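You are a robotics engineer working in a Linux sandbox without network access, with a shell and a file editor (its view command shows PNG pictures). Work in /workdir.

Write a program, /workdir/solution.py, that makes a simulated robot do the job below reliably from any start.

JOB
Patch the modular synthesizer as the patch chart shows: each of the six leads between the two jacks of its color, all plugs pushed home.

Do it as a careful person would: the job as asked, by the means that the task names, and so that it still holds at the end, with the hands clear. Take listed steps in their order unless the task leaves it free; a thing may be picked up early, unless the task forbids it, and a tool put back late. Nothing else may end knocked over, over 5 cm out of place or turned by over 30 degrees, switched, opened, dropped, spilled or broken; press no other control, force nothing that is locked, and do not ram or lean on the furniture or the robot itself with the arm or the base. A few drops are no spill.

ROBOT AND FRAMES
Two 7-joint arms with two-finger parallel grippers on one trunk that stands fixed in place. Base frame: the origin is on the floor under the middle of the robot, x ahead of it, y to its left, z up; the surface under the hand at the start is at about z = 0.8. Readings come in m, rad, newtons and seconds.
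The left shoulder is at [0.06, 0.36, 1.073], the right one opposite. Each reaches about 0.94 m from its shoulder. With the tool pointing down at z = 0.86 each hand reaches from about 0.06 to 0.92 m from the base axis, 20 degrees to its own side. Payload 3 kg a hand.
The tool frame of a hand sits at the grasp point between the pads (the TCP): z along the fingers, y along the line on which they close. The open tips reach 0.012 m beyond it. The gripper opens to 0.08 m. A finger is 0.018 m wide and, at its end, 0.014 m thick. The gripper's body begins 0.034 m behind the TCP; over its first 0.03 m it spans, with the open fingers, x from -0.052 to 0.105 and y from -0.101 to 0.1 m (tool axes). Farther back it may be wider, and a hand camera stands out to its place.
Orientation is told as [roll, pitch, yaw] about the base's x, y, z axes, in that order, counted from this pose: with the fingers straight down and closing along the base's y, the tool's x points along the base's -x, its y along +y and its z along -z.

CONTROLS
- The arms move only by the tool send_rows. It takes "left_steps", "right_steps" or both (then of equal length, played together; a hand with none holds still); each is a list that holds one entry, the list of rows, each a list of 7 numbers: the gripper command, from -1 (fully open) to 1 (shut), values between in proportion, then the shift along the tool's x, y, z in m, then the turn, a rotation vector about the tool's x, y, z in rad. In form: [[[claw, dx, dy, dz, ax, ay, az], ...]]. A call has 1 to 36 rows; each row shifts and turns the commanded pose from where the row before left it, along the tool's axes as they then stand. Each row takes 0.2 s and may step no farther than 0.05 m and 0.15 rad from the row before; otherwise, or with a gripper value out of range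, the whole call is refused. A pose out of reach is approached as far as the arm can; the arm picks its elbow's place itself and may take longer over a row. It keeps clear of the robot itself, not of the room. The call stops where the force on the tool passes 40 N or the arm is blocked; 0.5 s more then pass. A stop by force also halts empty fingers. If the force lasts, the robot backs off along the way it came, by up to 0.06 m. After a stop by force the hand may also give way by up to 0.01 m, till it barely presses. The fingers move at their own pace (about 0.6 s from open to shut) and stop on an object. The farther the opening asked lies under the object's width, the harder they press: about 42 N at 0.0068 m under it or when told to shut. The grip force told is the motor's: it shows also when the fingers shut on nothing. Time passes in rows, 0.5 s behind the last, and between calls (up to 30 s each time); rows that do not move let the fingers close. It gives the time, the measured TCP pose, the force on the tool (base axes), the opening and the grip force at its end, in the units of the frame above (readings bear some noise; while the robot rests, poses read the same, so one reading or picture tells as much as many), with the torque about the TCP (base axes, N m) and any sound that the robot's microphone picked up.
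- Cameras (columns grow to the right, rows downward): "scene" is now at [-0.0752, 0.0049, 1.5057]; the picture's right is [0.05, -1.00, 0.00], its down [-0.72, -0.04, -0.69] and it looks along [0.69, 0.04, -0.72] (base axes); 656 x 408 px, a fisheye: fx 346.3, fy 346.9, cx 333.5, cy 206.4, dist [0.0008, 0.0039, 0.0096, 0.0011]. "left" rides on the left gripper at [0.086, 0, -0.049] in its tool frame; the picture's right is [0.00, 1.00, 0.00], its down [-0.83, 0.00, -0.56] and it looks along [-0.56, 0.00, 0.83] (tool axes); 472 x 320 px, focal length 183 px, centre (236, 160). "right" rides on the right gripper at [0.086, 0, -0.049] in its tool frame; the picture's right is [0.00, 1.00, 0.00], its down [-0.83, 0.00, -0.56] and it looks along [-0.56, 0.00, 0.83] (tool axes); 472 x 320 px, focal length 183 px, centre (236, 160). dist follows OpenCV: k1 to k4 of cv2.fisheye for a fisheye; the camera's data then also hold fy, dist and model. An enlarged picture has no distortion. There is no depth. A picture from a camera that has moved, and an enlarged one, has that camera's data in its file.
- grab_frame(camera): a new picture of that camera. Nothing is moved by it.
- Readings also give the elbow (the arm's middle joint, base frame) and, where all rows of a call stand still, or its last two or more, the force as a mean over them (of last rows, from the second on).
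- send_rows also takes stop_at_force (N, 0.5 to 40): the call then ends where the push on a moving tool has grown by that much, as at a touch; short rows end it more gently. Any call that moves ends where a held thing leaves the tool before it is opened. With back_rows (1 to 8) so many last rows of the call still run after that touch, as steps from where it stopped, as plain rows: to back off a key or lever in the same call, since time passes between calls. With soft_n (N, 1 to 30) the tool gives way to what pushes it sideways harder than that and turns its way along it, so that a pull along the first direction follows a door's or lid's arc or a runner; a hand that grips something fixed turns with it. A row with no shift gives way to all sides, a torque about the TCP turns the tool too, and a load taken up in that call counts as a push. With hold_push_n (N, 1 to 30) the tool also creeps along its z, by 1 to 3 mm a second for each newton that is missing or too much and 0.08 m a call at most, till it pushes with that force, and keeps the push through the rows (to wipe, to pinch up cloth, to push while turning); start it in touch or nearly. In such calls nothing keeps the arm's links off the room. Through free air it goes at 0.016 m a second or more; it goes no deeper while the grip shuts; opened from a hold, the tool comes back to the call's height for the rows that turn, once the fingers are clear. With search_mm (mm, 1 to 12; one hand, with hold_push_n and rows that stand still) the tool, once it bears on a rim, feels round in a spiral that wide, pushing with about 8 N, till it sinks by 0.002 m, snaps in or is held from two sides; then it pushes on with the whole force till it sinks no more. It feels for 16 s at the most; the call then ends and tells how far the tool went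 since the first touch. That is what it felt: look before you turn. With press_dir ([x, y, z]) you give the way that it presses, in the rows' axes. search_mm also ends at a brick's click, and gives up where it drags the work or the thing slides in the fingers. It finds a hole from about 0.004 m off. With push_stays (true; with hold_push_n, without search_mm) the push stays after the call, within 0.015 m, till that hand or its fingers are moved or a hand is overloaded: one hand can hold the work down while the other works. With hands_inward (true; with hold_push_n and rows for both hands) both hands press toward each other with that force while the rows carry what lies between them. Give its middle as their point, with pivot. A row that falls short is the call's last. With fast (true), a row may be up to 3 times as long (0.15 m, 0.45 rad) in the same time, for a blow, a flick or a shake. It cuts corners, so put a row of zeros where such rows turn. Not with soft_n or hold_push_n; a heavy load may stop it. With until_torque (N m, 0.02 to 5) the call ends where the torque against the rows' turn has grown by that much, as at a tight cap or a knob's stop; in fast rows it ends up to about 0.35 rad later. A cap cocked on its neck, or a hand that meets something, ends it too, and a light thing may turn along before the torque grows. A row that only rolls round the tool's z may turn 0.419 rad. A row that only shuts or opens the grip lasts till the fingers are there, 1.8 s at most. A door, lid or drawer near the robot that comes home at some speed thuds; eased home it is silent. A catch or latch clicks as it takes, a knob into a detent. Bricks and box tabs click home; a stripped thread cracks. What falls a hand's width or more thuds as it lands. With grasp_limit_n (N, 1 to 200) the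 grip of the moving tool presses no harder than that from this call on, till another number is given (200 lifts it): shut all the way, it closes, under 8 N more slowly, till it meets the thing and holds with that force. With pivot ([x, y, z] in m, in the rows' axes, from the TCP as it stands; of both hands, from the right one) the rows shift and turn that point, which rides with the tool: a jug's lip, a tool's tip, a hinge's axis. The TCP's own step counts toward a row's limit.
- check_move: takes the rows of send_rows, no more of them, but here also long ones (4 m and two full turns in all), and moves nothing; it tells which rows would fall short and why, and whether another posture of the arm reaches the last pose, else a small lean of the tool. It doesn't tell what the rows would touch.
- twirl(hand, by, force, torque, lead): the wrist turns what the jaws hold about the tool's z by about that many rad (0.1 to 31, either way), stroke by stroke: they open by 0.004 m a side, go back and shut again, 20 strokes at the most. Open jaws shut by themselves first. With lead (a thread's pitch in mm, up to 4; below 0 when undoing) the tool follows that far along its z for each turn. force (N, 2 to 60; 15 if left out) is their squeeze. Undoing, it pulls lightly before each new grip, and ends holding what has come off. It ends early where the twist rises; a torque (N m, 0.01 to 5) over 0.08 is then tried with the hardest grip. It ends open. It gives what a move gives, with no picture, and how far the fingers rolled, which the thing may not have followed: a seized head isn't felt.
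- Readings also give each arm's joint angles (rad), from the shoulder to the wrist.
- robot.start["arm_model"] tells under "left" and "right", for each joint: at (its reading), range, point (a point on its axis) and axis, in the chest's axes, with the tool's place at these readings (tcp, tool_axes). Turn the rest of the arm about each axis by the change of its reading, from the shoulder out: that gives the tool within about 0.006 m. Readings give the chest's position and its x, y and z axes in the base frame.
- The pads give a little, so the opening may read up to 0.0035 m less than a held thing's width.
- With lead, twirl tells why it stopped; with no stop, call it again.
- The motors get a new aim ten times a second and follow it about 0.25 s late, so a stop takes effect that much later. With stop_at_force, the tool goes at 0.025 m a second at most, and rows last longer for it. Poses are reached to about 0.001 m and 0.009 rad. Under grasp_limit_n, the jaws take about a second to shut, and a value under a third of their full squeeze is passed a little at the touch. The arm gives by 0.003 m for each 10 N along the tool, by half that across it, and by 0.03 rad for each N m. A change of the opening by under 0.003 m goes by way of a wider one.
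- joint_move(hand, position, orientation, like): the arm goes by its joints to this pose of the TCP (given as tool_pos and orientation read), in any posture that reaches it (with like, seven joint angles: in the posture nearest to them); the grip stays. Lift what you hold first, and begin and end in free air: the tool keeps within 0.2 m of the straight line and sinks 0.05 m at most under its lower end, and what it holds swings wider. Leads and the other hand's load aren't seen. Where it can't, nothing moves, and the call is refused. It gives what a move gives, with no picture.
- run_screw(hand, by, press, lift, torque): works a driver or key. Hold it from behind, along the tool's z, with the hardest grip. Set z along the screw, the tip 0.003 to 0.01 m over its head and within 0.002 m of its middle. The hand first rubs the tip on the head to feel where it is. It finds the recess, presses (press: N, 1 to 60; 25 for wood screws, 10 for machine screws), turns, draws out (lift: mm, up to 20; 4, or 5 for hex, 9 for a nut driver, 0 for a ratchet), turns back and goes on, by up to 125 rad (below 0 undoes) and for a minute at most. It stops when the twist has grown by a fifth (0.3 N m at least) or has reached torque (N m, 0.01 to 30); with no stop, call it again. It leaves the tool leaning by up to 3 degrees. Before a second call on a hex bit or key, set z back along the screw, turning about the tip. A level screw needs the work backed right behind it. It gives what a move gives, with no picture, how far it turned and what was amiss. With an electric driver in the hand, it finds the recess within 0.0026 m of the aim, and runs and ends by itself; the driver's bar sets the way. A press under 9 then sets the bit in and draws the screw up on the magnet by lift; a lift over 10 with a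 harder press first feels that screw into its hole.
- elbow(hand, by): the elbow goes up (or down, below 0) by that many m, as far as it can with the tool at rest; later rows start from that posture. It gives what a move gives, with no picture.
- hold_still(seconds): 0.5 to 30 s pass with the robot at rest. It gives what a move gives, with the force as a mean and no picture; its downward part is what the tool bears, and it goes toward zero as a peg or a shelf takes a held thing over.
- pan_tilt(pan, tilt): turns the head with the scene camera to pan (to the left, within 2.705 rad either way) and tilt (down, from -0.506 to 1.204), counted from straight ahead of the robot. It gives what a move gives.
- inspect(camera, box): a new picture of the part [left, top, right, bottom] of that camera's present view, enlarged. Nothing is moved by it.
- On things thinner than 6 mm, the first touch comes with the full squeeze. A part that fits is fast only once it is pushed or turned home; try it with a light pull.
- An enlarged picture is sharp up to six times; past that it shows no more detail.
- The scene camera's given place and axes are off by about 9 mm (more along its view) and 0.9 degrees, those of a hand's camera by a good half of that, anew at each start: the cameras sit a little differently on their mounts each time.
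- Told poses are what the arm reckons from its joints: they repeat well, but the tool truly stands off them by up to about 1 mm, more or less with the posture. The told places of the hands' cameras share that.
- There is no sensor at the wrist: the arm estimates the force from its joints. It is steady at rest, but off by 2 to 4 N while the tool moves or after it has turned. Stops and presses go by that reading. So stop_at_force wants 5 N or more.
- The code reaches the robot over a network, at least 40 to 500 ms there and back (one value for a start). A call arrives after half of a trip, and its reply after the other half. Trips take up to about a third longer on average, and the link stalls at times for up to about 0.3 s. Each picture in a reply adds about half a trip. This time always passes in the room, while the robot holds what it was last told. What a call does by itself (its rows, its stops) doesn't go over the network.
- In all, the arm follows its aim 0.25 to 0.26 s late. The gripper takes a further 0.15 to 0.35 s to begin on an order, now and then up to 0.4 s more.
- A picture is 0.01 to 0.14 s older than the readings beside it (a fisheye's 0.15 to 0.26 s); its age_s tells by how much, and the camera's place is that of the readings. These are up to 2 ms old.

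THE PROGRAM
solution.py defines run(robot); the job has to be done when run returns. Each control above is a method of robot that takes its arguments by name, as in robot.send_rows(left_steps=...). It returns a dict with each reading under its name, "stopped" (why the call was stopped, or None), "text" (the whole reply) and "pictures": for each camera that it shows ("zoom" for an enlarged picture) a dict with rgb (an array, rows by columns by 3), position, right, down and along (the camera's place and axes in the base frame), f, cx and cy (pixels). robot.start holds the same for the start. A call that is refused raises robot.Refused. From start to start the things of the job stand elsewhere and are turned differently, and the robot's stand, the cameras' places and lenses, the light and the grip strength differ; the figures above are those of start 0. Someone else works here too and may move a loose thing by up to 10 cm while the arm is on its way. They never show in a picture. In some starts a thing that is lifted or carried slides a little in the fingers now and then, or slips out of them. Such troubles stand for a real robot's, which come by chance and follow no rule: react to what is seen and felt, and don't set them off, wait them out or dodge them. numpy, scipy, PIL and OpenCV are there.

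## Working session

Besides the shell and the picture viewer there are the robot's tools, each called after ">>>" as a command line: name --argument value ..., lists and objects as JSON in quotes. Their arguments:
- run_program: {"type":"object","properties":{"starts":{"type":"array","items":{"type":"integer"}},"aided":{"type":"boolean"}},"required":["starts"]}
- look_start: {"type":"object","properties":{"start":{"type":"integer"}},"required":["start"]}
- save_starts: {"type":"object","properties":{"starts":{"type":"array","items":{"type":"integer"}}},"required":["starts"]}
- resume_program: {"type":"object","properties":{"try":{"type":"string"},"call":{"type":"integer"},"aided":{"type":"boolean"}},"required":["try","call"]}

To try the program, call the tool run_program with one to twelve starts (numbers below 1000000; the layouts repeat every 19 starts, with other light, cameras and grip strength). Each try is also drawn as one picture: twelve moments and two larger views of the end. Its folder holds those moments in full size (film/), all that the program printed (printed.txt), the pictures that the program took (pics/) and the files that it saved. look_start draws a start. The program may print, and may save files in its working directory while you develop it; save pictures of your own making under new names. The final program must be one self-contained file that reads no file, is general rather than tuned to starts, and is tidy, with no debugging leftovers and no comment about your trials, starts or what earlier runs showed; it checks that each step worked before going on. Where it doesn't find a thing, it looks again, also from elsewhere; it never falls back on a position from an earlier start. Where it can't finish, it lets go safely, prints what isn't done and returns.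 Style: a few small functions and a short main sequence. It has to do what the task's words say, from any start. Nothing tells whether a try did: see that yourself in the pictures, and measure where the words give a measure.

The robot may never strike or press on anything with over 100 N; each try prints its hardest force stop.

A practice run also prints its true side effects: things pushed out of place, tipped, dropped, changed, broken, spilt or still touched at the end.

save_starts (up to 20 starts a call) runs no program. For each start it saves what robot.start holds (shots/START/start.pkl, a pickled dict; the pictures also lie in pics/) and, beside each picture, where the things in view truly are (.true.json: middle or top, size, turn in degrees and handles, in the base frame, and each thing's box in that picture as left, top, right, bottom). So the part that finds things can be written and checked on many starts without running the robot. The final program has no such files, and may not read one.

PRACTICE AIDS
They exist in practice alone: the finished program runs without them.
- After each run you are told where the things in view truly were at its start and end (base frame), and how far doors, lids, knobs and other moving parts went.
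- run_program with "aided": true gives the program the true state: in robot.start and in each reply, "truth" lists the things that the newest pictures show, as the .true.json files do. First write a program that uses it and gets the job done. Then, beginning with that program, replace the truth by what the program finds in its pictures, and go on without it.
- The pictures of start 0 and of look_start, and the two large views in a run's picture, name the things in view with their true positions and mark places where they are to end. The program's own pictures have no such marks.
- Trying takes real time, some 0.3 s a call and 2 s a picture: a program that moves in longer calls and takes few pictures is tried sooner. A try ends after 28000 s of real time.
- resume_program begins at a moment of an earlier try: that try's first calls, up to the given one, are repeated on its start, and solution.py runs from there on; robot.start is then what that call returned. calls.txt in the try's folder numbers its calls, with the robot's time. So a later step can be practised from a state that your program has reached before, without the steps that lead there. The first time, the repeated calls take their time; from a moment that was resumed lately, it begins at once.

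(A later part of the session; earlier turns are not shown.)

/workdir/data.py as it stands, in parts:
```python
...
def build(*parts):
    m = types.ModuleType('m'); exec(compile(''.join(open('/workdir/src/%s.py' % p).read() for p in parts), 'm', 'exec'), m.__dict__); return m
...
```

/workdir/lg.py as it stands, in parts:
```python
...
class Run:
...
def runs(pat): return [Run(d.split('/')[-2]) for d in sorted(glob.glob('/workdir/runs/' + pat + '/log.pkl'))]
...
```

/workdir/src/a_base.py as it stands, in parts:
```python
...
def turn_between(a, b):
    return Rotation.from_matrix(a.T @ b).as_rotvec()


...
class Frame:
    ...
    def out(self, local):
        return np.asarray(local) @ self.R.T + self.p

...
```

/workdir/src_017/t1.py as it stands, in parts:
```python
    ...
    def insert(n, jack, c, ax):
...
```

```bash
cd /workdir && cat src/c_survey.py src/dbg.py mk.py
```

```text
# ---------------------------------------------------------------- looking around

TABLE, PANEL_HEIGHT = 0.8, 0.04
# Where each camera is calibrated from: its eye, how far left of the panel's middle it aims, and its side of the hand.
SURVEY = {
    "right": [([-0.06, 0.0, 0.24], 0.0, [-1, 0, 0]), ([-0.07, 0.1, 0.24], 0.0, [-1, 0.7, 0]),
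              ([-0.07, 0.05, 0.29], 0.0, [0, 1, 0]), ([-0.07, -0.1, 0.24], 0.0, [-1, -0.7, 0]),
              ([-0.07, -0.05, 0.29], 0.0, [0, -1, 0]), ([-0.17, 0.0, 0.18], 0.0, [-1, 0, 0]),
              ([-0.1, 0.0, 0.14], 0.0, [-1, 0, 0])],
    "left": [([-0.07, 0.27, 0.25], 0.0, [0, 1, 0]), ([-0.15, 0.2, 0.25], 0.0, [-1, 1, 0]),
             ([-0.25, 0.1, 0.25], 0.0, [-1, 0.3, 0]), ([-0.15, 0.22, 0.25], 0.0, [-1, -0.5, 0]),
             ([-0.13, 0.21, 0.13], 0.09, [-1, 1, 0]), ([-0.07, 0.26, 0.13], 0.09, [-0.3, 1, 0])],
}


def search_panel(rig):
    for place in ((0.65, -0.25), (0.58, -0.4), (0.62, -0.05)):
        area = Frame([*place, TABLE + PANEL_HEIGHT])
        rig.move({rig.right: [viewpoint(area.p + [-0.1, 0, 0.31], area.p, -X)], rig.left: [PARKED["left"]]})
        panel, score = find_panel(rig.right.look(area.p, 1.0), area, 0.25)
        print('panel score', score)#DBG
        if score > 0.45:
            return panel
    raise Setback("the synthesizer is not in sight")


def sight_jacks(rig, arm, sightings):
    """Calibrates the arm's camera on the empty jacks."""
    gains = []
    for eye, aside, side in SURVEY[arm.name]:
        target = rig.panel.p + Y * aside
        arm.move(arm.within_reach(viewpoint(rig.panel.p + eye, target, side)))
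        view = arm.look(target, 0.3 - 1.5 * aside)
        places, pixels = find_marks(view, rig.panel, jack_marks(), 0.015)
        if len(places) >= 4:
            sightings.append((arm, view.picture, (places, pixels)))
            gains.append(color_gains(view, rig.panel))
            if calibrate(rig, sightings) > 3:
                raise Setback("the jacks are no longer where they were")
    if len(gains) < len(SURVEY[arm.name]) - 1:
        raise Setback("too few jacks are in sight")
    arm.gains = arm.gains * np.median(gains, axis=0)


def look_at_chart(rig):
    target = rig.panel.out([0.15, 0, 0.08])
    for eye in ([-0.17, 0, 0.2], [-0.15, 0.06, 0.16], [-0.2, -0.06, 0.24]):
        rig.right.move(viewpoint(rig.panel.out(eye), target, -X))
        if chart := read_chart(rig.right.look(target, 0.35), rig.panel):
            return chart
    raise Setback("the chart can't be read")


def survey(rig):
    """Finds the panel, calibrates both hand cameras on it, and reads the chart."""
    rig.panel, sightings = search_panel(rig), []
    sight_jacks(rig, rig.right, sightings)
    rig.labels = label_marks([View(picture, arm.mount) for arm, picture, _ in sightings], rig.panel)
    chart = look_at_chart(rig)
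    rig.right.park()
    sight_jacks(rig, rig.left, sightings)
    rig.chart = chart


def upright(rig, place, yaw=0.0):
    """The frame of a plug at this place over the panel, with its pin down and its x to the front."""
    return rig.panel @ Frame(place, turn(Z * yaw) @ DOWN)


def from_left(rig, place, pitch=45):
    """The left hand's pose at this place over the panel, with its fingers pointing to the right and down."""
    fingers = turn(X * np.radians(pitch)) @ -Y
    return rig.left.within_reach(rig.panel @ Frame(place, axes(fingers, Y)))


def watch_panel(rig, aside):
    """Finds the panel anew from the front, for it slides easily, and gives the view of it."""
    right, left = rig.right, rig.left
    for eye, size in (([-0.17, aside, 0.2], 0.24), ([-0.14, aside, 0.23], 0.45)):
        paths = {right: [viewpoint(rig.panel.out(eye), rig.panel.out(Y * aside / 2), -X)]}
        if left.holding:
            paths[left] = [from_left(rig, [-0.08, aside + 0.2, 0.18])]
        rig.move(paths)
        view = right.look(rig.panel.p, size)
        if panel := refit_panel([view], find_panel(view, rig.panel, 0.13)[0], rig.labels):
            rig.panel = panel
            return view
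    raise Setback("the synthesizer is not in sight")


def track_panel(rig, jack, arms):
    """Makes sure, from where these hands are, that the panel is still in its place around the jack."""
    views = [arm.look(rig.panel.out(Y * (JACKS[jack][1] + 0.05 * (arm is rig.left))), 0.11) for arm in arms]
    if not (panel := refit_panel(views, rig.panel, rig.labels)):
        raise Setback("the synthesizer is no longer where it was")
    rig.panel = panel


def check_plugs(rig):
    """Sees which plugs still stand in their jacks. Once a pop was heard, one that stands high is no longer home."""
    colors = {jack: color for color, jacks in rig.chart.items() for jack in jacks}
    found = {}
    for aside in (0.02, -0.09, 0.1):
        view = watch_panel(rig, aside)
        for jack in [jack for jack in rig.plugged if not found.get(jack)]:
            seat = upright(rig, JACKS[jack] + Z * BODY_FRONT)
            plug, (score,) = fit_plug([view], colors[jack], seat, [0.0003, 0.001, 0.004, 0.01, 0.02])
            if score > 0.35:
                found[jack] = plug.p[2] - seat.p[2] < 0.004 or "pop" not in rig.heard
        if all(map(found.get, rig.plugged)):
            break
    rig.plugged, rig.heard = {jack: home and rig.plugged[jack] for jack, home in found.items()}, ""


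def see_plug(arms, color, guess, spread, least, body=WHOLE_OUTLINE):
    """The plug near the guess, as the cameras of these arms see it; least is the score that it must have."""
    views = [arm.look(guess.p, 0.07 + 6 * spread[2]) for arm in arms]
    plug, scores = fit_plug(views, color, guess, spread, body)
    if scores.clip(0).prod() < least ** len(arms):
        raise Setback(f"the {color} plug is not where it was expected")
    return plug


def find_lying_plug(rig, color):
    """A plug of this color on the table, by preference one whose pin points away from the synthesizer."""
    left = rig.left
    left.gap = 0.08
    for offset in ((0.07, 0.36), (0.0, 0.28), (0.15, 0.3), (0.07, 0.5)):
        area = Frame([*rig.panel.p[:2] + offset, TABLE + BODY_RADIUS])
        left.move(left.within_reach(viewpoint(area.p + [-0.15, 0, 0.33], area.p, -X)))
        fits = [fit_lying_plug(left.look(guess.p, 0.1), color, guess)
                for guess in lying_plugs(left.look(area.p, 0.5), color, area, 0.28)]
        if plugs := [plug for plug, score in fits if score > 0.62]:
            return max(plugs, key=lambda plug: plug.z @ [-0.3, 1, 0])
    raise Setback(f"the {color} lead is not in sight")


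import pickle, sys, time
np.set_printoptions(precision=3, suppress=True, linewidth=200)
LOG = dict(fits=[], refits=[], calls=[]); NCALL = [0]; NZOOM = [0]; PEEK = True
def where():
    f = sys._getframe(2); names = []
    while f and f.f_code.co_name != 'run':
        if f.f_code.co_name not in ('move', 'call', 'look', 'grip', 'advance', 'attempt', 'patch', '<listcomp>', '<genexpr>', 'wrapped'): names.append(f.f_code.co_name)
        f = f.f_back
    return '/'.join(names[::-1])
def st(arm, tag=''):
    d = arm.rig.state; h = arm.name
    print(tag, h[0], arm.pose.p, 'F', d[h + '_ft_force'], 'gap', d[h + '_finger_gap'], 'q', np.round(d[h + '_joint angles'], 1).tolist(), 'el', np.round(d[h + '_elbow'], 2).tolist())
_call = Rig.call
def call(self, control, **a):
    NCALL[0] += 1
    try: r = _call(self, control, **a)
    except Setback as e: print('   REFUSED #%d' % NCALL[0], control, e); raise
    if control == 'inspect':
        r['pictures']['zoom']['n'] = NZOOM[0]; NZOOM[0] += 1
    LOG['calls'].append(dict(n=NCALL[0], control=control, where=where(), zoom=NZOOM[0] - 1, **{k: v for k, v in r.items() if k != 'pictures'}))
    t = [l[:130] for l in r['text'].split('\n') if not l.startswith(('left_', 'right_', 'left joints', 'right joints', 'chest', 'head ', 't:', 'stops so far'))]
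    if control not in ('inspect', 'grab_frame', 'hold_still') and t or 'heard' in r['text']: print('   #%d' % NCALL[0], where(), control, t)
    return r
Rig.call = call
_move = Rig.move
def move(self, paths, *a, **k):
    try: _move(self, paths, *a, **k)
    except Setback:
        for arm in paths: st(arm, '   SHORT by %s' % (paths[arm][-1].p - arm.pose.p))
        raise
Rig.move = move
def light(v): return dict(n=v.picture['n'], eye=(v.eye.p, v.eye.R), gains=v.gains, picture={k: x for k, x in v.picture.items() if k != 'rgb'})
_fit = fit_plug
def fit_plug(views, color, guess, spread, body=WHOLE_OUTLINE):
    plug, scores = _fit(views, color, guess, spread, body)
    LOG['fits'].append(dict(where=where(), call=NCALL[0], views=[light(v) for v in views], color=color, guess=(guess.p, guess.R), spread=spread, rear=body is not WHOLE_OUTLINE, plug=(plug.p, plug.R), scores=scores))
    print('   fit', where().replace('/see_plug', ''), color, 'z%d' % views[0].picture['n'], (guess.into(plug.p) * 1000).round(1), np.degrees(plug.z @ guess.R[:, :2]).round(1), scores.round(2))
    return plug, scores
_refit = refit_panel
def refit_panel(views, panel, labels):
    new = _refit(views, panel, labels)
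    LOG['refits'].append(dict(where=where(), call=NCALL[0], views=[light(v) for v in views], panel=(panel.p, panel.R), new=new and (new.p, new.R)))
    if new is None: print('none')
    elif 'watch' in where(): print('   panel', new.p.round(4).tolist(), np.degrees(np.arctan2(new.x[1], new.x[0])).round(2))
    return new
def peek(rig, mouth):
    if PEEK and not rig.left.holding:
        rig.left.look(mouth.p + Z * 0.04, 0.2); print('   peek z%d' % (NZOOM[0] - 1), rig.right.read('ft_force'))
def snapshot(rig):
    F = lambda f: f and (f.p.tolist(), f.R.tolist())
    return dict(panel=F(rig.panel), plugged={k: bool(v) for k, v in rig.plugged.items()}, spot=F(rig.spot), chart=rig.chart, arms={a.name: dict(bias=a.bias.tolist(), mount=a.mount.tolist(), gains=a.gains.tolist(), aim=F(a.aim), gap=a.gap, grasp=F(a.grasp)) for a in (rig.left, rig.right)})
def traced(f):
    def wrapped(rig, *a):
        print('--', f.__name__, *[x for x in a if not isinstance(x, dict)], '#%d' % NCALL[0], 't', rig.state['t'])
        LOG.setdefault('states', {})[NCALL[0]] = snapshot(rig)
        r = f(rig, *a)
        if f.__name__ != 'check_plugs': st(rig.right, '  '); st(rig.left, '  ')
        else: print('plugged', {k: int(v) for k, v in rig.plugged.items()}); LOG['labels'] = rig.labels
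        return r
    return wrapped
for _n in ('pick_up', 'catch', 'hand_back', 'lay_down', 'plug_in', 'hand_over', 'unplug', 'check_plugs'):
    if _n in globals(): globals()[_n] = traced(globals()[_n])
def finish(rig):
    pickle.dump(LOG, open('log.pkl', 'wb'))
    print('END t', rig.state['t'], 'calls', NCALL[0], 'zooms', NZOOM[0]); print(' ' * 1500)
_run = run; RIG = []
_init = Rig.__init__
def init(self, robot): _init(self, robot); RIG.append(self)
Rig.__init__ = init
def run(robot):
    try: _run(robot)
    except Exception:
        import traceback; print(traceback.format_exc())
    finish(RIG[0])
import sys
# usage: mk.py final | dbg [extra parts]
parts = ['a_base', 'b_panel', 'b_plug', 'c_survey', 'd_steps', 'e_main']
if sys.argv[1] == 'final':
    text = ''.join(l for p in parts for l in open(f'/workdir/src/{p}.py') if not l.rstrip().endswith('#DBG')).rstrip() + '\n'
else:
    text = '\n'.join(open(f'/workdir/src/{p}.py').read() for p in parts + ['dbg'] + sys.argv[2:])
open('/workdir/solution.py', 'w').write(text)
exec(compile(text, 'solution.py', 'exec'), {}); print(len(text.splitlines()), 'lines')
```

```bash
cd /workdir && cat src/b_plug.py src/b_panel.py; cat lg.py my/p3.py my/h.py ed.py pl.sh
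```

```text
# ---------------------------------------------------------------- seeing plugs and the chart

# Hue, its tolerance (both in degrees) and the saturation that a lead has at least.
COLORS = {"red": (3, 6, 0.72), "orange": (18, 5, 0.8), "yellow": (49, 7, 0.66),
          "green": (122, 22, 0.48), "blue": (215, 16, 0.5), "purple": (283, 20, 0.48)}
# A plug's frame lies on its axis with z toward the pin; these are places along that axis.
PIN_TIP, BODY_FRONT, BODY_REAR, SLEEVE_END = 0.0245, 0.0105, -0.0155, -0.0245
BODY_RADIUS, PIN_RADIUS = 0.006, 0.00175
LYING = [0.0003, 0.005, 0.005, 0.003, 0.1]  # the spread of a plug on the table, whose x is up


def tint(rgb, color):
    """How much each pixel is of this color, from 0 to 1."""
    middle, tolerance, least = COLORS[color]
    hue, saturation, value = cv2.split(cv2.cvtColor(blur(rgb, 0.7), cv2.COLOR_RGB2HSV))
    off = abs((hue + 14 * (0.5 - value) - middle + 180) % 360 - 180)  # shadows look redder
    return np.clip(2 - off / tolerance, 0, 1) * np.clip(1 + (saturation - least) / 0.25, 0, 1) * np.clip(value / 0.03 - 1, 0, 1)


def outline(sides, rims, margins):
    """Pairs of points just inside and just outside a round thing's outline, as weights of outline_axes."""
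    edge = [([along, sign * radius, 0, 0], [0, sign, 0, 0]) for along, radius in sides for sign in (-1, 1)]
    for along, radius, angles in rims:
        edge += [([along, radius * np.cos(a), radius * np.sin(a), 0], [0, np.cos(a), 0, np.sin(a)]) for a in np.radians(angles)]
    points, normals = np.array(edge).transpose(1, 0, 2)
    return np.array([np.concatenate([points + sign * margin * normals for margin in margins]) for sign in (-1, 1)])


SIDES = [(along, BODY_RADIUS) for along in np.linspace(-0.0145, 0.0095, 9)] + [(-0.0175, 0.0038), (-0.02, 0.0034), (-0.023, 0.0029)]
FRONT_RIM, REAR_RIM = (BODY_FRONT, BODY_RADIUS, (30, 40, 50, 60, 120, 130, 140, 150)), (BODY_REAR, BODY_RADIUS, (-25, -40, -140, -155))
WHOLE_OUTLINE = outline(SIDES, [FRONT_RIM, REAR_RIM], (0.0004, 0.001, 0.003))
REAR_OUTLINE = outline([side for side in SIDES if side[0] < -0.003], [REAR_RIM], (0.0004, 0.001, 0.002))
PIN_OUTLINE = outline([(along, PIN_RADIUS) for along in np.linspace(0.014, 0.022, 5)], [], (0.0004,))


def outline_axes(eye, centres, pins):
    """For each plug: its axis, the way across it, the way to its front rim's far edge, and its axis as the eye sees it."""
    sight = unit(centres - eye)
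    across = unit(np.cross(pins, sight))
    forward = np.cross(sight, across)
    rim = np.cross(across, pins)
    rim *= np.sign((rim * forward).sum(1, keepdims=True))
    return np.stack([pins, across, rim, forward], 1)


def outline_scores(view, layers, body, centres, pins):
    """How well plugs at these places explain a picture's layers: the tint, then the three channels."""
    basis = outline_axes(view.eye.p, centres, pins)
    inside, outside = (view.sample(layers[0], centres[:, None] + points @ basis) for points in body)
    metal, beside = (view.sample(layers[1], centres[:, None] + points @ basis) for points in PIN_OUTLINE)
    return (inside - outside).mean(1) + 0.15 * np.tanh(np.linalg.norm(metal - beside, axis=2) / 0.15).mean(1)


def fit_plug(views, color, guess, spread, body=WHOLE_OUTLINE):
    """The plug's frame that fits the views best, and its score in each view.

    spread says how far it may be from the guess: along its x, y and z, and leaning toward its x and y."""
    layers = [(tint(view.rgb, color), np.sqrt(blur(view.rgb, 1.0))) for view in views]
    random = np.random.default_rng(0)
    tries = random.normal(size=(3000, 5))
    for _ in range(14):
        offsets = tries * spread
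        centres, pins = guess.out(offsets[:, :3]), unit(offsets[:, 3:] @ guess.R.T[:2] + guess.z)
        scores = np.array([outline_scores(view, layer, body, centres, pins) for view, layer in zip(views, layers)])
        order = np.argsort(0.004 * (tries ** 2).sum(1) - scores.sum(0))
        best = tries[order[:25]]
        tries = np.r_[best, np.repeat(best, 20, 0) + random.normal(size=(500, 5)) * 10 ** random.uniform(-2, 0, (500, 5))]
    return Frame(centres[order[0]], axes(pins[order[0]], guess.x)), scores[:, order[0]]


def plug_pattern(yaw):
    """Weights that respond to a plug seen from above: its body and cable in color, and none around them."""
    along, across, _ = np.moveaxis(grid(0.04, 0.04, 0.001) @ turn(Z * yaw), -1, 0)
    body = (abs(across) < 0.005) & (along > BODY_REAR) & (along < BODY_FRONT)
    cable = (abs(across) < 0.002) & (along > -0.034) & (along < -0.02)
    beside = (abs(abs(across) - 0.011) < 0.004) & (abs(along + 0.005) < 0.02)
    ahead = (abs(across) < 0.004) & (along > 0.014) & (along < 0.028)
    return sum(weight * part / part.sum() for weight, part in ((0.7, body), (0.3, cable), (-1.0, beside), (-1.0, ahead)))


def lying_plugs(view, color, area, reach):
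    """The likeliest plugs of this color that lie in the area's plane, within reach of its middle."""
    points = area.out(grid(reach, reach, 0.001))
    image = view.sample(tint(view.rgb, color), points)
    yaws = np.radians(np.arange(0, 360, 10))
    fits = np.array([cv2.filter2D(image, -1, plug_pattern(yaw)) for yaw in yaws])
    plugs = []
    while len(plugs) < 4 and fits.max() > 0.45:
        k, row, column = np.unravel_index(fits.argmax(), fits.shape)
        plugs.append(Frame(points[row, column], axes(area.R @ turn(Z * yaws[k]) @ X, Z)))
        plugs[-1].score = fits.max()#DBG
        fits[:, np.linalg.norm(points - plugs[-1].p, axis=-1) < 0.035] = 0
    lying_plugs.next = fits.max()#DBG
    return plugs


def fit_lying_plug(view, color, guess):
    """The plug on the table near the guess, whichever way round it lies, and its score."""
    fits = [fit_plug([view], color, guess @ Frame(np.zeros(3), turn(X * angle)), LYING) for angle in (0, np.pi)]
    return max(((plug, score) for plug, (score,) in fits), key=lambda fit: fit[1])


def dot_pair(image):
    """The upper and the lower of two dots that a line joins, as pixels of an upright tint image of 1 mm each."""
    dots = blur(image, 4) - blur(image, 9)
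    peaks = np.argwhere((dots == cv2.dilate(dots, np.ones((21, 21)))) & (dots > 0.15))
    pairs = [(upper, lower) for upper, lower in itertools.permutations(peaks, 2) if 35 < lower[0] - upper[0] < 100]

    def merit(pair):
        line = image[tuple(np.linspace(*pair, 30).round().astype(int).T)]
        return line.mean() * min(dots[tuple(dot)] for dot in pair)

    return max(pairs, key=merit, default=None)


def read_chart(view, panel):
    """For each color the numbers of its back and its front jack, or None if the dots don't fit the two rows."""
    image = view.sample(view.rgb, (panel @ Frame([0.15, 0, 0.1], axes(-X, Z))).out(grid(0.11, 0.26, 0.001)))
    pairs = [dot_pair(tint(image, color)) for color in COLORS]
    if any(pair is None for pair in pairs):
        return None
    dots = np.array(pairs, np.float32)
    ranks = dots[..., 1].argsort(0).argsort(0)

    def misfit(numbers):
        places = np.float32(JACKS[numbers.ravel(), :2])
        mapping, _ = cv2.findHomography(places, dots.reshape(-1, 2))
        return abs(cv2.perspectiveTransform(places[None], mapping) - dots.reshape(-1, 2)).max()

    numbers = min((ranks + (ranks >= unused) + [0, 7] for unused in itertools.product(range(7), repeat=2)), key=misfit)
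    print('chart misfit', misfit(numbers), numbers.tolist())#DBG
    return dict(zip(COLORS, numbers.tolist())) if misfit(numbers) < 6 else None


# ---------------------------------------------------------------- seeing the panel

# The panel's frame lies between the two rows of jacks: x to the back, y to the left.
JACKS = np.array([[x, 0.037 * (3 - k), 0.0] for x in (0.02, -0.02) for k in range(7)])
KNOBS = np.array([[0.069, 0.042 * (2.5 - k), 0.0] for k in range(6)])
LABELS = np.r_[JACKS - X * 0.0135, KNOBS - X * 0.021]
FINE = 0.00025  # a mark is a place on the panel and its picture, in pixels of this size


def grid(half_x, half_y, step):
    """Points of a plane laid out as a picture: x up, y to the left."""
    x, y = (np.arange(round(half / step), -round(half / step) - 1, -1) * step for half in (half_x, half_y))
    return np.stack(np.broadcast_arrays(x[:, None], y, 0.0), -1)


def blur(image, sigma):
    return cv2.GaussianBlur(image, (0, 0), sigma)


def panel_print(points):
    """How bright the panel is at these points of its own frame."""
    jack, knob = (np.linalg.norm(points[..., None, :] - spots, axis=-1).min(-1) for spots in (JACKS, KNOBS))
    image = np.where((abs(points[..., 0] - 0.0155) < 0.0165) & (abs(points[..., 1]) < 0.128), 0.2, 0.8)
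    image[jack < 0.006] = 0.9
    image[(jack < 0.0021) | (knob < 0.009)] = 0.15
    return image.astype(np.float32)


def jack_marks():
    return [(jack, blur(panel_print(jack + grid(0.0075, 0.0075, FINE)), 2.2)) for jack in JACKS]


def label_marks(views, panel):
    """The labels as these views of the empty panel show them; unlike the jacks, plugs don't hide them."""
    patches = [[view.sample(view.gray, panel.out(label + grid(0.005, 0.015, FINE))) for label in LABELS]
               for view in views]
    return list(zip(LABELS, np.median(patches, axis=0)))


def best_match(image, pattern, step):
    """How well the pattern fits at best, and how far from the image's middle."""
    grain = np.random.default_rng(0).random(image.shape, np.float32) * 0.02  # so that blank parts match nothing
    fits = cv2.matchTemplate(image + grain, pattern, cv2.TM_CCOEFF_NORMED)
    place = np.unravel_index(fits.argmax(), fits.shape)
    return fits.max(), np.r_[((np.array(fits.shape) - 1) / 2 - place) * step, 0.0]


def find_panel(view, guess, reach):
    """The likeliest frame of the panel within reach of the guess, and its score."""
    def detail(image):
        return blur(np.log(image + 0.05), 0.7) - blur(np.log(image + 0.05), 6)

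    pattern, found = detail(blur(panel_print(grid(0.09, 0.13, 0.0005)), 2)[::4, ::4])[:67], []
    for yaw in np.radians(np.arange(-24, 25, 2)):
        frame = Frame(guess.p, guess.R @ turn(Z * yaw))
        image = view.sample(view.gray, frame.out(X * 0.024 + grid(0.066 + reach, 0.13 + reach, 0.002)))
        score, shift = best_match(detail(image), pattern, 0.002)
        found.append((frame @ Frame(shift), score))
    return max(found, key=lambda match: match[1])


def find_marks(view, panel, marks, reach):
    """The places and the pixels of those marks that are seen within reach of where they should be."""
    matches = []
    for place, pattern in marks:
        points = panel.out(place + grid(*np.array(pattern.shape) // 2 * FINE + reach, FINE))
        matches.append((place, *best_match(blur(view.sample(view.gray, points), 1.5), pattern, FINE)))
    places, scores, shifts = map(np.array, zip(*matches))
    agree = (np.linalg.norm(shifts[:, None] - shifts, axis=-1) < 0.005) & (scores > 0.72)
    kept = agree[agree.sum(1).argmax()]
    return places[kept], view.project(panel.out(places + shifts))[kept]


def mark_errors(view, panel, places, pixels):
    """By how many mm the marks are seen beside their places."""
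    points = panel.out(places)
    return ((view.project(points) - pixels) * view.eye.into(points)[:, 2:] / view.focal * 1000).ravel()


def nudged(panel, by):
    return panel @ Frame(by[:3], turn(Z * by[3]))


def robust_fit(errors, stiffness):
    """The values that make the errors least, each drawn toward zero with its stiffness."""
    return least_squares(lambda values: np.concatenate(errors(values) + [values * stiffness]),
                         np.zeros(len(stiffness)), loss="soft_l1", x_scale=0.001).x


def refit_panel(views, panel, labels):
    """The panel's frame as the labels in these views give it, or None if too few are near their places."""
    sightings = [(view, find_marks(view, panel, labels, 0.01)) for view in views]
    print('   marks', [len(j[0]) for _, j in sightings], end=' ')#DBG
    if sum(len(places) for _, (places, _) in sightings) < 4:
        return None
    by = robust_fit(lambda by: [mark_errors(view, nudged(panel, by), *seen) for view, seen in sightings],
                    [500, 1500, 200, 100])
    print((by * 1000).round(1))#DBG
    return nudged(panel, by * [1, 1, 0, 1])


def calibrate(rig, sightings):
    """Fits the panel's place and both cameras' mounts to the sightings of the jacks; gives the worst misfit in mm."""
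    def errors(by):
        panel, mounts = nudged(rig.panel, by), {rig.left: by[4:10], rig.right: by[10:]}
        return [mark_errors(View(picture, mounts[arm]), panel, *seen) for arm, picture, seen in sightings]

    by = robust_fit(errors, 4 * [20] + 12 * [200])
    worst = max(np.median(abs(misfit)) for misfit in errors(by))
    rig.panel, rig.left.mount, rig.right.mount = nudged(rig.panel, by), by[4:10], by[10:]
    print('(%d %.1f)' % (len(sightings[-1][2][0]), worst), end=' ')#DBG
    return worst


def color_gains(view, panel):
    """The gains that give the bare panel its usual, slightly warm gray."""
    gray = np.median(view.sample(view.rgb, panel.out(grid(0.01, 0.1, 0.002) - X * 0.015)), axis=(0, 1)) + 0.001
    return np.array([1.05, 1.01, 0.94]) * gray.mean() / gray


import glob, pickle, sys, types, cv2, numpy as np
np.set_printoptions(precision=3, suppress=True, linewidth=200)
class Run:
    def __init__(s, name):
        s.dir = glob.glob('/workdir/runs/' + name)[0]; s.name = s.dir.split('/')[-1]; s.log = pickle.load(open(s.dir + '/log.pkl', 'rb'))
        s.zooms = sorted(glob.glob(s.dir + '/pics/*zoom.png'), key=lambda f: int(f.split('/')[-1].split('_')[0]))
        s.zooms = s.zooms[len(s.zooms) - s.log['calls'][-1]['zoom'] - 1:]
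    def view(s, m, v):
        V = m.View(dict(v['picture'], rgb=cv2.imread(s.zooms[v['n']])[..., ::-1]), np.zeros(6), v['gains']); V.eye = m.Frame(*v['eye']); return V
def runs(pat): return [Run(d.split('/')[-2]) for d in sorted(glob.glob('/workdir/runs/' + pat + '/log.pkl'))]
if __name__ == '__main__':
    r = Run(sys.argv[2])
    if sys.argv[1] == 'c':
        for c in r.log['calls']:
            if int(sys.argv[3]) <= c['n'] <= int(sys.argv[4]) and c['control'] not in ('inspect', 'hold_still'):
                print(c['n'], c['t'], c['where'][-22:], c['control'][:5], *[f"{h[0]} {np.array(c[h + '_tool_pos'])} F{c[h + '_ft_force']} g{c[h + '_finger_gap']} q{np.round(c[h + '_joint angles'], 1)}" for h in (sys.argv[5:] or ['left', 'right'])])
    else:  # z RUN cols scale n n-m ...
        from mont import mont
        ns = [n for a in sys.argv[5:] for n in range(int(a.split('-')[0]), int(a.split('-')[-1]) + 1)]
        ims = []
        for n in ns:
            im = cv2.imread(r.zooms[n])[::-1, ::-1].copy(); cv2.putText(im, 'z%d' % n, (3, 20), 0, 0.7, (0, 255, 255), 2); ims.append(im)
        mont(ims, '/workdir/my/a.png', int(sys.argv[3]), float(sys.argv[4]))
import sys; sys.path.insert(0,'/workdir')
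from lg import *
np.set_printoptions(precision=1)
for r in runs(sys.argv[1]):
    print(r.name); C=r.log['calls']; i=0
    while i<len(C):
        if C[i]['where'].endswith('push_home'):
            j=i
            while C[j]['where'].endswith('push_home'): j+=1
            end=np.array(C[j-1]['right_tool_pos'])
            print(C[i]['n'],' | '.join('%s %s%s'%((np.array(c['right_tool_pos'])-end)*1000,np.round(c['right_ft_force']).astype(int),' SNAP' if 'snap' in c['text'] else '') for c in C[i:j]))
            i=j
        i+=1
import sys; sys.path.insert(0,'/workdir')
from lg import *
import data
m=data.build('a_base','b_panel')
for r in runs(sys.argv[1]):
    print(r.name); rows={}
    for f in r.log['fits']:
        if f['where'].endswith('check_plugs'):
            P=m.Frame(*[x for x in r.log['refits'] if x['call']<=f['call'] and x['new']][-1]['new'])
            j=np.linalg.norm(P.out(m.JACKS)-f['guess'][0],axis=1).argmin()
            rows.setdefault(f['views'][0]['n'],{})[j]='%+.1f/%d'%((f['plug'][0]-f['guess'][0])[2]*1000,f['scores'][0]*10)
    for z,row in rows.items(): print(' z%3d'%z,' '.join(row.get(j,'').rjust(7) for j in (6,11,13,5,12,4,1,7,10,2,9,0)))
def sub(name, old, new):
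    p = '/workdir/src/%s.py' % name; s = open(p).read(); assert s.count(old) == 1, (name, s.count(old), old[:60]); open(p, 'w').write(s.replace(old, new))
def between(name, a, b, new):
    p = '/workdir/src/%s.py' % name; s = open(p).read(); assert s.count(a) == 1, (name, s.count(a), a); i = s.index(a); j = s.index(b, i + 1) if b else len(s); open(p, 'w').write(s[:i] + new + s[j:])
#!/bin/bash
# pl.sh RUN [from-pattern] : compact log
awk -v p="${2:-=====}" '$0~p{f=1} /^Traceback/{exit} f{print}' /workdir/runs/$1/printed.txt | grep -v "^panel score\|find_lying\|^ *$" | sed 's/plug_in\///; s/catch_with_right\///; s/send_rows //; s/: the force on the tool changed by as much.*//; s/, .stopped in row 3 (right hand): it sank.*//; s/, approached as far as the arm can//' | cut -c1-${W:-170}
```

```bash
cd /workdir && ls; ls runs 2>/dev/null | tail -20; python my/p3.py 018_start29; python my/p3.py 018_start54
```

```text
ba.py
data.py
ed.py
geo.py
kin.py
lg.py
lib0.py
mk.py
mont.py
my
pics
pl.sh
pv.py
runs
shots
solution.py
src
src_017
start0
syn.py
v.py
vis.py
013_start6
014_start0
014_start2
014_start6
015_start19
015_start25
015_start32
016_start38
016_start44
016_start51
017_start21
017_start57
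017_start63
017_start70
018_start22
018_start26
018_start29
018_start31
018_start37
018_start54
018_start29
93 [ 0.  -0.4  7.3] [-2 -2  6] | [-0.1 -0.1 -0.4] [-4 -5 22] SNAP | [0. 0. 0.] [-3 -2  0]
116 [ 0.5 -0.1  4.4] [ 0 -1  4] | [ 0.2  0.  -6. ] [ 0  0 10] SNAP | [0. 0. 0.] [-2  0  0]
170 [ 0.2 -0.1  5.9] [ 4 -1  5] | [0.1 0.  0. ] [ 4 -4 30] SNAP | [0. 0. 0.] [ 3 -2  8]
193 [-0.5 -0.3  8.8] [5 1 0] | [-0.1 -0.2 -0.1] [ 4  0 13] SNAP | [0. 0. 0.] [8 1 1]
251 [0.7 0.  5.6] [ 2 -2  3] | [ 0.1  0.  -0.1] [ 0 -4 26] SNAP | [0. 0. 0.] [ 4  1 -1]
274 [-0.1 -0.4  6.9] [ 0 -6  4] | [ 0.  -0.1 -0.1] [-1 -6 17] SNAP | [0. 0. 0.] [ 2 -4  3]
332 [ 0.  -0.4  5.2] [3 1 2] | [-0.1 -0.1  0. ] [ 4 -3 24] SNAP | [0. 0. 0.] [ 4 -2  1]
355 [-1.5  0.4 13.3] [-1  1  3] | [-0.2 -0.1  0. ] [1 1 1] SNAP | [-0.1  0.1  0. ] [ 0 -2 16] | [0. 0. 0.] [2 0 2]
414 [ 0.1 -0.1  6.4] [ 1 -6  4] | [-0.1  0.  -0.1] [ 1 -7 20] SNAP | [0. 0. 0.] [-1 -3 -1]
437 [-0.3  0.2  8.9] [ 1 -1  5] | [-0.1  0.1 -0.1] [-1 -1 12] SNAP | [0. 0. 0.] [1 2 0]
493 [ 0.8 -0.2 11.7] [-3 -1  2] | [0.3 0.  0. ] [1 0 2] SNAP | [ 0.   0.1 -0.1] [-2 -5 26] | [0. 0. 0.] [-3  0  2]
517 [ 0.3 -0.7 12.6] [1 1 1] | [ 0.  -0.2  0. ] [1 0 2] SNAP | [0. 0. 0.] [-3 -4 18] | [0. 0. 0.] [ 1 -2  2]
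018_start54
96 [ 0.4 -0.1  6.2] [ 2 -2  4] | [ 0.   0.1 -0.1] [ 2 -4 19] SNAP | [0. 0. 0.] [ 6  0 -2]
119 [ 0.1 -0.2  7.9] [2 2 2] | [0.1 0.  0. ] [ 0 -1 14] SNAP | [0. 0. 0.] [3 0 1]
177 [0.2 0.1 5.9] [ 3 -1  2] | [-0.2  0.1 -2. ] [ 2 -3 12] SNAP | [0. 0. 0.] [ 1  1 -2]
200 [0.1 0.1 9.6] [2 0 3] | [ 0.3  0.  -0.1] [ 1 -1 11] SNAP | [0. 0. 0.] [7 1 2]
254 [ 0.4 -0.1  6.1] [1 2 4] | [0.1 0.1 0. ] [ 0  0 22] SNAP | [0. 0. 0.] [0 3 1]
277 [ 0.3 -0.1  8.9] [ 1 -2  6] | [ 0.2  0.  -0.1] [-4 -2 16] SNAP | [0. 0. 0.] [3 0 3]
347 [ 1.2 -0.1 12.6] [0 0 2] | [ 0.1 -0.1  0. ] [ 2  1 -1] SNAP | [-0.1  0.   0. ] [ 1 -2 17] | [0. 0. 0.] [2 1 0]
371 [ 0.  -0.2  8.6] [ 3 -1  2] | [0. 0. 0.] [ 2  0 12] SNAP | [0. 0. 0.] [ 4  1 -1]
423 [ 0.2 -0.2  6.4] [ 0 -1  5] | [ 0.   0.1 -0.1] [ 0 -1 24] SNAP | [0. 0. 0.] [1 1 2]
446 [-0.3 -0.1  8.1] [0 0 4] | [0. 0. 0.] [-1 -2 15] SNAP | [0. 0. 0.] [2 0 2]
498 [ 0.1 -0.1  7.2] [0 0 4] | [-0.1  0.  -0.1] [ 4 -1 20] SNAP | [0. 0. 0.] [4 0 2]
521 [0.6 0.1 9.4] [ 3 -2  5] | [ 0.5  0.  -0.1] [ 2 -3 12] SNAP | [0. 0. 0.] [5 0 0]
```

```bash
cd /workdir && python - <<'E'
from lg import *
for name,ns in (('018_start29',(115,116,117,118,119,120)),('018_start54',(176,177,178,179,180))):
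    r=Run(name)
    for c in r.log['calls']:
        if c['n'] in ns:
            print(name,c['n'],c['where'],c['control'],c['t'],c['right_tool_pos'],c['right_ft_force'],c['right_finger_gap'],c['stopped'])
            print('    ',[l for l in c['text'].split('\n') if not l.startswith(('left_','right_','chest','head','t:','left j','right j'))])
E
grep -n "pushed" runs/018_start29/printed.txt | head -4; grep -n "pushed" runs/018_start54/printed.txt | head -4
```

```text
27:   pushed [ 0.036 -0.013 12.737] [-3.8 -4.9 22.2]
40:   pushed [ 0.358  0.563 14.869] [-0.5  0.4 10.1]
72:   pushed [ 0.064 -0.164 13.871] [ 3.8 -3.5 29.5]
86:   pushed [ 0.146 -0.098 15.152] [ 4.3 -0.5 12.7]
26:   pushed [ 0.011 -0.855 13.508] [ 2.3 -3.5 18.6]
39:   pushed [-0.237  0.255 14.831] [-0.4 -1.3 13.6]
72:   pushed [-0.311 -0.338 13.479] [ 2.4 -3.  12.3]
85:   pushed [ 0.096 -0.165 15.197] [ 1.3 -0.7 11.4]Traceback (most recent call last):
  File "<stdin>", line 6, in <module>
KeyError: 't'
```

```bash
cd /workdir && python - <<'E'
from lg import *
for name,ns in (('018_start29',(116,117,118,119,120)),('018_start54',(177,178,179,180,181))):
    r=Run(name)
    for c in r.log['calls']:
        if c['n'] in ns and 't' in c:
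            print(name,c['n'],c['where'],c['control'],c['t'],c['right_tool_pos'],c['right_orientation'],c['right_ft_force'],c['right_finger_gap'],c['stopped'])
            print('    ',[l for l in c['text'].split('\n') if not l.startswith(('left_','right_','chest','head','t:','left j','right j'))])
E
```

```text
018_start29 116 plug_in/push_home send_rows 159.1 [0.5978, -0.2864, 0.8791] [-0.007, -0.206, -0.026] [0.1, -0.8, 4.0] 0.0105 None
     []
018_start29 117 plug_in/push_home send_rows 160.7 [0.5975, -0.2863, 0.8687] [-0.007, -0.208, -0.026] [-0.5, 0.4, 10.1] 0.0105 None
     ['heard: snap']
018_start29 118 plug_in/push_home send_rows 162.2 [0.5973, -0.2863, 0.8747] [-0.009, -0.213, -0.016] [-1.8, -0.1, -0.1] 0.0105 None
     []
018_start29 119 plug_in send_rows 164.2 [0.5975, -0.2861, 0.8724] [-0.007, -0.213, -0.023] [0.4, 1.3, 1.5] 0.0155 None
     []
018_start29 120 plug_in/back_out send_rows 166.7 [0.5521, -0.2847, 0.8917] [-0.009, -0.213, -0.023] [0.9, 1.6, 1.8] 0.0155 None
     []
018_start54 177 plug_in/push_home send_rows 272.3 [0.6453, -0.4472, 0.8711] [-0.018, -0.85, -0.093] [3.3, -1.0, 2.1] 0.011 None
     []
018_start54 178 plug_in/push_home send_rows 274.0 [0.6449, -0.4472, 0.8632] [-0.017, -0.853, -0.092] [2.4, -3.0, 12.3] 0.011 None
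     ['heard: snap']
018_start54 179 plug_in/push_home send_rows 275.7 [0.6451, -0.4473, 0.8652] [-0.016, -0.853, -0.094] [1.4, 0.9, -2.4] 0.011 None
     []
018_start54 180 plug_in send_rows 277.7 [0.6451, -0.4471, 0.8652] [-0.016, -0.855, -0.094] [-0.3, 0.8, -0.7] 0.0158 None
     []
018_start54 181 plug_in/back_out send_rows 280.4 [0.5995, -0.4422, 0.8854] [-0.016, -0.855, -0.094] [0.1, 1.9, -1.4] 0.0158 None
     []
```

```bash
cd /workdir && cat > my/off.py <<'E'
import sys; sys.path.insert(0,'/workdir')
from lg import *
from scipy.spatial.transform import Rotation
import data
m=data.build('a_base')
np.set_printoptions(precision=1)
for r in runs(sys.argv[1]):
    print(r.name)
    C={c['n']:c for c in r.log['calls']}
    for n,s in r.log['states'].items():
        k=n
        while k not in C or 'right_tool_pos' not in C[k]: k-=1
        c=C[k]; out=[]
        for h in ('right','left'):
            a=s['arms'][h]
            R = Rotation.from_euler("xyz", c[h+"_orientation"]).as_matrix() @ m.DOWN
            out.append('%s %s %s'%(h[0],(np.array(c[h+'_tool_pos'])+a['bias']-a['aim'][0])*1000, m.turn_between(np.array(a['aim'][1]),R)*1000))
        print(n, C[n+1]['where'].split('/')[0] if n+1 in C else '', *out)
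E
python my/off.py 018_start29 | head -30; python my/off.py 018_start54 | head -14
```

```text
018_start29
51 check_plugs r [0. 0. 0.] [0. 0. 0.] l [ 0.1 -0.1 -0.1] [0. 0. 0.]
54 pick_up r [-0.7  0.1  0.7] [-0.4 -1.5 -1.8] l [-0.1 -0.3  0. ] [0. 0. 2.]
69 catch r [-0.6  0.1  0.6] [-0.4 -1.5 -1.8] l [-0.6 -0.6  0.3] [4.4 8.6 0.7]
81 plug_in r [-0.5  0.2  0.2] [-2.1 -3.2 -4.3] l [-0.2 -0.5  0.1] [ 2.6  6.4 -4.4]
97 hand_over r [ 0.5 -0.5  2.4] [-1.3 -7.1 -4.5] l [-0.3 -0.1 -2.7] [ 5.3  8.4 -1.7]
104 plug_in r [0.4 0.2 2.5] [-1.1 -3.8 -4.8] l [-0.2 -0.7 -2. ] [-2.8  8.4  1.1]
127 check_plugs r [0. 0. 0.] [0. 0. 0.] l [-0.2  0.   0.1] [ 2. -0. -0.]
130 pick_up r [-1.2 -0.5 -1.4] [ 3.5  2.7 -1.4] l [-0.1 -0.2  0.1] [ 2. -0. -0.]
146 catch r [-1.1 -0.4 -1.5] [ 3.5  2.7 -1.4] l [ 0.2 -1.1  0.2] [ 6.7 -5.4  2.9]
158 plug_in r [-1.7  0.4 -2.6] [ 2.1  0.4 -2.3] l [ 0.4 -0.6  0.5] [ 1.6 -1.6 -0.4]
174 hand_over r [-0.8 -0.5 -1.5] [ 0.5 -5.  -1.3] l [-0.5 -0.5  1.6] [ 6.2 -3.6 -2.8]
181 plug_in r [-1.6 -0.3 -2.4] [ 2.8  1.7 -1.9] l [ 0.  -0.6  1.6] [ 3.1 -3.9 -4.8]
204 check_plugs r [0. 0. 0.] [0. 0. 0.] l [ 0.  -0.1  0.3] [ 2. -0. -0.]
207 pick_up r [-0.2  0.6  0.1] [-2.3  3.2  3.5] l [-0.1 -0.3  0.3] [ 2. -0. -0.]
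223 catch r [0.4 0.4 0.2] [-2.3  3.2  3.5] l [0.6 0.8 0.1] [ 0.7  3.6 -2.2]
239 plug_in r [ 0.4 -0.1 -0.4] [-1.2  4.6  3.3] l [0.5 0.5 0.1] [-5.9 -3.6  1. ]
255 hand_over r [-0.9  1.6 -0.5] [-1.  4. -0.] l [ 2.1  0.3 -0.8] [-4.  -1.6  1. ]
262 plug_in r [-0.7  1.1 -0.7] [-1.7  2.4  2.7] l [ 1.4 -1.2 -0.7] [-3.9 -3.3 -0.5]
285 check_plugs r [0. 0. 0.] [0. 0. 0.] l [ 0.2 -0.2  0.1] [0. 0. 0.]
288 pick_up r [-2.  -1.6 -1.7] [ 5.2 -1.8 -8. ] l [ 0.3 -0.5  0.1] [0. 0. 0.]
304 catch r [-1.6 -1.5 -1.9] [ 5.2 -1.8 -8. ] l [-1.  -0.6  0.4] [ 0.7 -0.4  1.2]
320 plug_in r [-3.   0.1 -2.4] [-0.5 -0.7 -3.9] l [-1.2 -0.3  1.9] [-3.4 -1.6 -0.4]
336 hand_over r [-2.1  0.   1.7] [ 1.2  3.  -3.2] l [-0.8 -0.2  2.2] [-2.5 -1.6  1.5]
343 plug_in r [-2.1  0.1  1.7] [2.4 5.9 1.3] l [-0.6 -0.6  1.6] [-1.1 -0.9  5.5]
367 check_plugs r [0. 0. 0.] [0. 0. 0.] l [ 0.3 -0.4 -0.4] [0. 0. 0.]
370 pick_up r [0.7 0.  1.2] [-4.1  0.3  3.7] l [ 0.4 -0.6 -0.4] [0. 0. 0.]
386 catch r [ 0.8 -0.1  1.2] [-4.1  0.3  3.7] l [ 1.3  0.2 -0.7] [ 0.8 -0.4  1.3]
402 plug_in r [ 0.9 -0.3  1.2] [0.5 2.5 4.6] l [ 0.5 -0.4  0.2] [-2.9 -1.6  1.1]
418 hand_over r [0.8 0.1 0.6] [ 1. -4. -0.] l [ 1.5  0.2 -0.4] [-0.3 -0.6 -0.3]
018_start54
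51 check_plugs r [0. 0. 0.] [0. 0. 0.] l [ 0.3  0.4 -0.2] [0. 0. 0.]
54 pick_up r [0.4 0.1 0.4] [-4.2  9.5  7.4] l [ 0.3  0.2 -0.2] [0. 0. 0.]
68 catch r [ 0.5 -0.   0.4] [-4.4  9.3  5.4] l [ 0.2  0.8 -1.2] [ 3.8  8.6 -2. ]
84 plug_in r [ 0.8 -0.1 -0.3] [0.7 3.8 6.4] l [ 0.1  0.4 -0.1] [-5.1  0.4 -3.1]
100 hand_over r [-0.3  0.7 -0.2] [-3.   1.   2.7] l [ 1.4  1.2 -2.4] [ 3.3  3.4 -3.7]
107 plug_in r [ 0.2 -0.6  0.3] [1.5 4.2 3.4] l [ 0.9  0.2 -1.8] [-3.   3.3 -1.7]
130 check_plugs r [0. 0. 0.] [0. 0. 0.] l [-0.1 -0.1  0.2] [ 0. -0.  2.]
133 pick_up r [-0.9 -0.7  1.6] [ 1.3 -5.7  0.6] l [-0.1 -0.1  0.2] [ 0. -0.  2.]
149 catch r [-0.7 -0.9  1.5] [ 1.3 -5.7  0.6] l [-0.3  0.1  0.8] [ 2.2 -1.4  0.4]
165 plug_in r [-1.3  0.7  1.7] [-0.7 -4.7 -3.6] l [-1.9 -1.4  0.8] [ 1.8 -1.6  1.8]
181 hand_over r [-0.7  0.   1.7] [ 0.5 -2.   1.3] l [-2.   0.4  1.4] [ 1.1 -5.6  1.1]
188 plug_in r [-1.7  0.1  1.3] [-2.6 -5.9 -3.2] l [-2.5 -0.4  1.4] [3.2 0.  2.5]
211 check_plugs r [0. 0. 0.] [0. 0. 0.] l [ 0.  -0.1  0.1] [0. 0. 0.]
```

```bash
cd /workdir && cat > my/pk.py <<'E'
import sys; sys.path.insert(0,'/workdir')
from lg import *
for r in runs(sys.argv[1]):
    print(r.name); C=[c for c in r.log['calls'] if 't' in c and c['control']=='send_rows']
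    for i,c in enumerate(C):
        if c['where']=='pick_up/take' and C[i-1]['where']=='pick_up':
            print(c['n'],' | '.join('%.1f %s g%.1f%s'%(d['left_tool_pos'][2]*1000-800,np.round(d['left_ft_force']).astype(int),d['left_finger_gap']*1000,' STOP' if d['stopped'] else '') for d in C[i-2:i+3]), np.round(c['left_orientation'],2))
E
python my/pk.py '018_start[235][467]'
```

```text
018_start26
66 15.0 [ 0 -1  2] g7.6 | 15.0 [0 0 2] g18.4 | 12.5 [-2 -1 -1] g18.4 | 12.3 [-1 -1 -1] g10.6 | 282.8 [ 1 -1 -2] g10.6 [-0.   -0.   -1.54]
143 15.0 [ 0 -2  0] g9.0 | 15.0 [ 0 -2  1] g19.0 | 12.0 [-1  0  2] g18.8 | 12.3 [ 1 -1  3] g10.6 | 281.0 [ 2  1 -2] g10.6 [-0.    0.   -1.54]
220 16.2 [-1  1  0] g8.8 | 16.1 [-1  1 -1] g18.8 | 13.6 [0 0 0] g18.8 | 13.5 [0 0 1] g10.4 | 275.5 [ 1  0 -1] g10.4 [ 0.    0.   -1.51]
302 15.6 [-1  0  1] g8.4 | 15.6 [0 0 1] g19.4 | 12.2 [0 0 0] g19.4 | 12.1 [-1  0  0] g10.6 | 283.0 [ 1  0 -1] g10.6 [-0.    0.   -1.55]
380 15.5 [1 2 0] g8.4 | 15.5 [1 1 0] g18.4 | 12.5 [ 1 -2  0] g18.4 STOP | 12.5 [ 0 -1  0] g10.6 | 282.4 [ 3  0 -1] g10.6 [ 0.    0.   -1.48]
460 15.7 [-1  2  1] g8.4 | 15.6 [-1  1  1] g19.2 | 12.3 [ 1 -2  1] g19.2 | 12.3 [ 1 -2  1] g10.6 | 281.7 [ 4 -1  0] g10.6 [ 0.    0.   -1.59]
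018_start37
66 16.9 [-1  0  0] g7.3 | 17.2 [-1 -1  0] g19.3 | 14.6 [1 0 0] g19.3 | 14.6 [0 1 0] g10.7 | 284.4 [0 0 0] g10.5 [ 0.    0.   -1.59]
148 15.9 [-1  0  0] g8.8 | 16.1 [1 1 0] g18.9 | 12.9 [-1  0  0] g18.9 | 12.8 [0 0 1] g10.9 | 282.6 [-1  0  0] g10.9 [-0.    0.   -1.59]
230 15.7 [ 1 -2  1] g7.1 | 16.0 [ 0 -1  2] g19.1 | 13.6 [0 0 0] g19.1 | 13.6 [ 0 -1  0] g10.7 | 283.6 [ 0  1 -3] g10.7 [ 0.    0.   -1.58]
307 15.2 [-1 -1  0] g7.6 | 15.3 [ 0 -1  1] g18.7 | 12.6 [0 1 0] g18.5 | 12.6 [0 0 0] g10.7 | 278.8 [ 1  1 -1] g10.7 [-0.   -0.   -1.56]
388 15.4 [-2 -2  1] g7.3 | 15.0 [-1 -2  0] g19.3 | 12.4 [-2  0 -1] g19.3 STOP | 12.3 [-1  0  2] g10.7 STOP | 281.8 [-1  0 -2] g10.7 [ 0.    0.   -1.47]
468 15.7 [ 0  0 -1] g7.3 | 15.8 [ 1  1 -1] g19.3 | 12.8 [0 0 0] g19.3 | 12.6 [-1  1  1] g10.7 | 282.8 [-1  1  0] g10.7 [-0.   -0.   -1.56]
018_start54
66 14.1 [2 0 1] g8.6 | 14.2 [1 1 1] g18.7 | 12.5 [ 0 -2  0] g18.7 | 12.4 [0 0 1] g10.8 | 281.5 [ 1 -2 -2] g10.8 [-0.    0.   -1.55]
147 15.2 [ 1 -1  0] g7.7 | 15.3 [2 0 0] g18.7 | 12.9 [-1 -2 -1] g18.7 | 12.9 [-1 -1 -1] g10.8 | 283.9 [-1  0 -2] g10.8 [ 0.   -0.   -1.58]
228 14.7 [-1  2  1] g7.9 | 14.9 [0 1 0] g18.9 | 12.3 [1 1 1] g18.9 | 12.3 [1 0 0] g10.8 | 264.9 [ 1 -1 -1] g10.8 [ 0.   -0.   -1.61]
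305 13.8 [3 0 1] g7.3 | 13.8 [3 1 2] g19.4 | 12.4 [-3  0  2] g19.4 | 12.5 [-4 -2 -1] g10.8 STOP | 270.9 [-1 -2 -3] g0.0 [ 0.    0.   -1.57]
321 15.6 [2 1 1] g9.0 | 15.7 [1 1 1] g18.9 | 12.6 [-2  1 -2] g18.9 | 12.8 [-2  1 -1] g10.6 | 271.1 [-2  0 -4] g10.6 [-0.    0.   -1.55]
397 15.3 [ 0 -2  0] g8.6 | 15.3 [ 0 -2  1] g18.5 | 12.3 [0 3 0] g18.5 | 12.2 [1 2 0] g10.8 | 282.3 [ 2  2 -2] g10.8 [-0.   -0.   -1.57]
472 14.6 [0 0 2] g7.7 | 14.5 [0 0 2] g18.7 | 12.5 [2 1 1] g18.7 | 12.4 [ 2 -1  1] g10.6 | 282.0 [-1  0 -2] g10.6 [-0.01  0.   -1.56]
```

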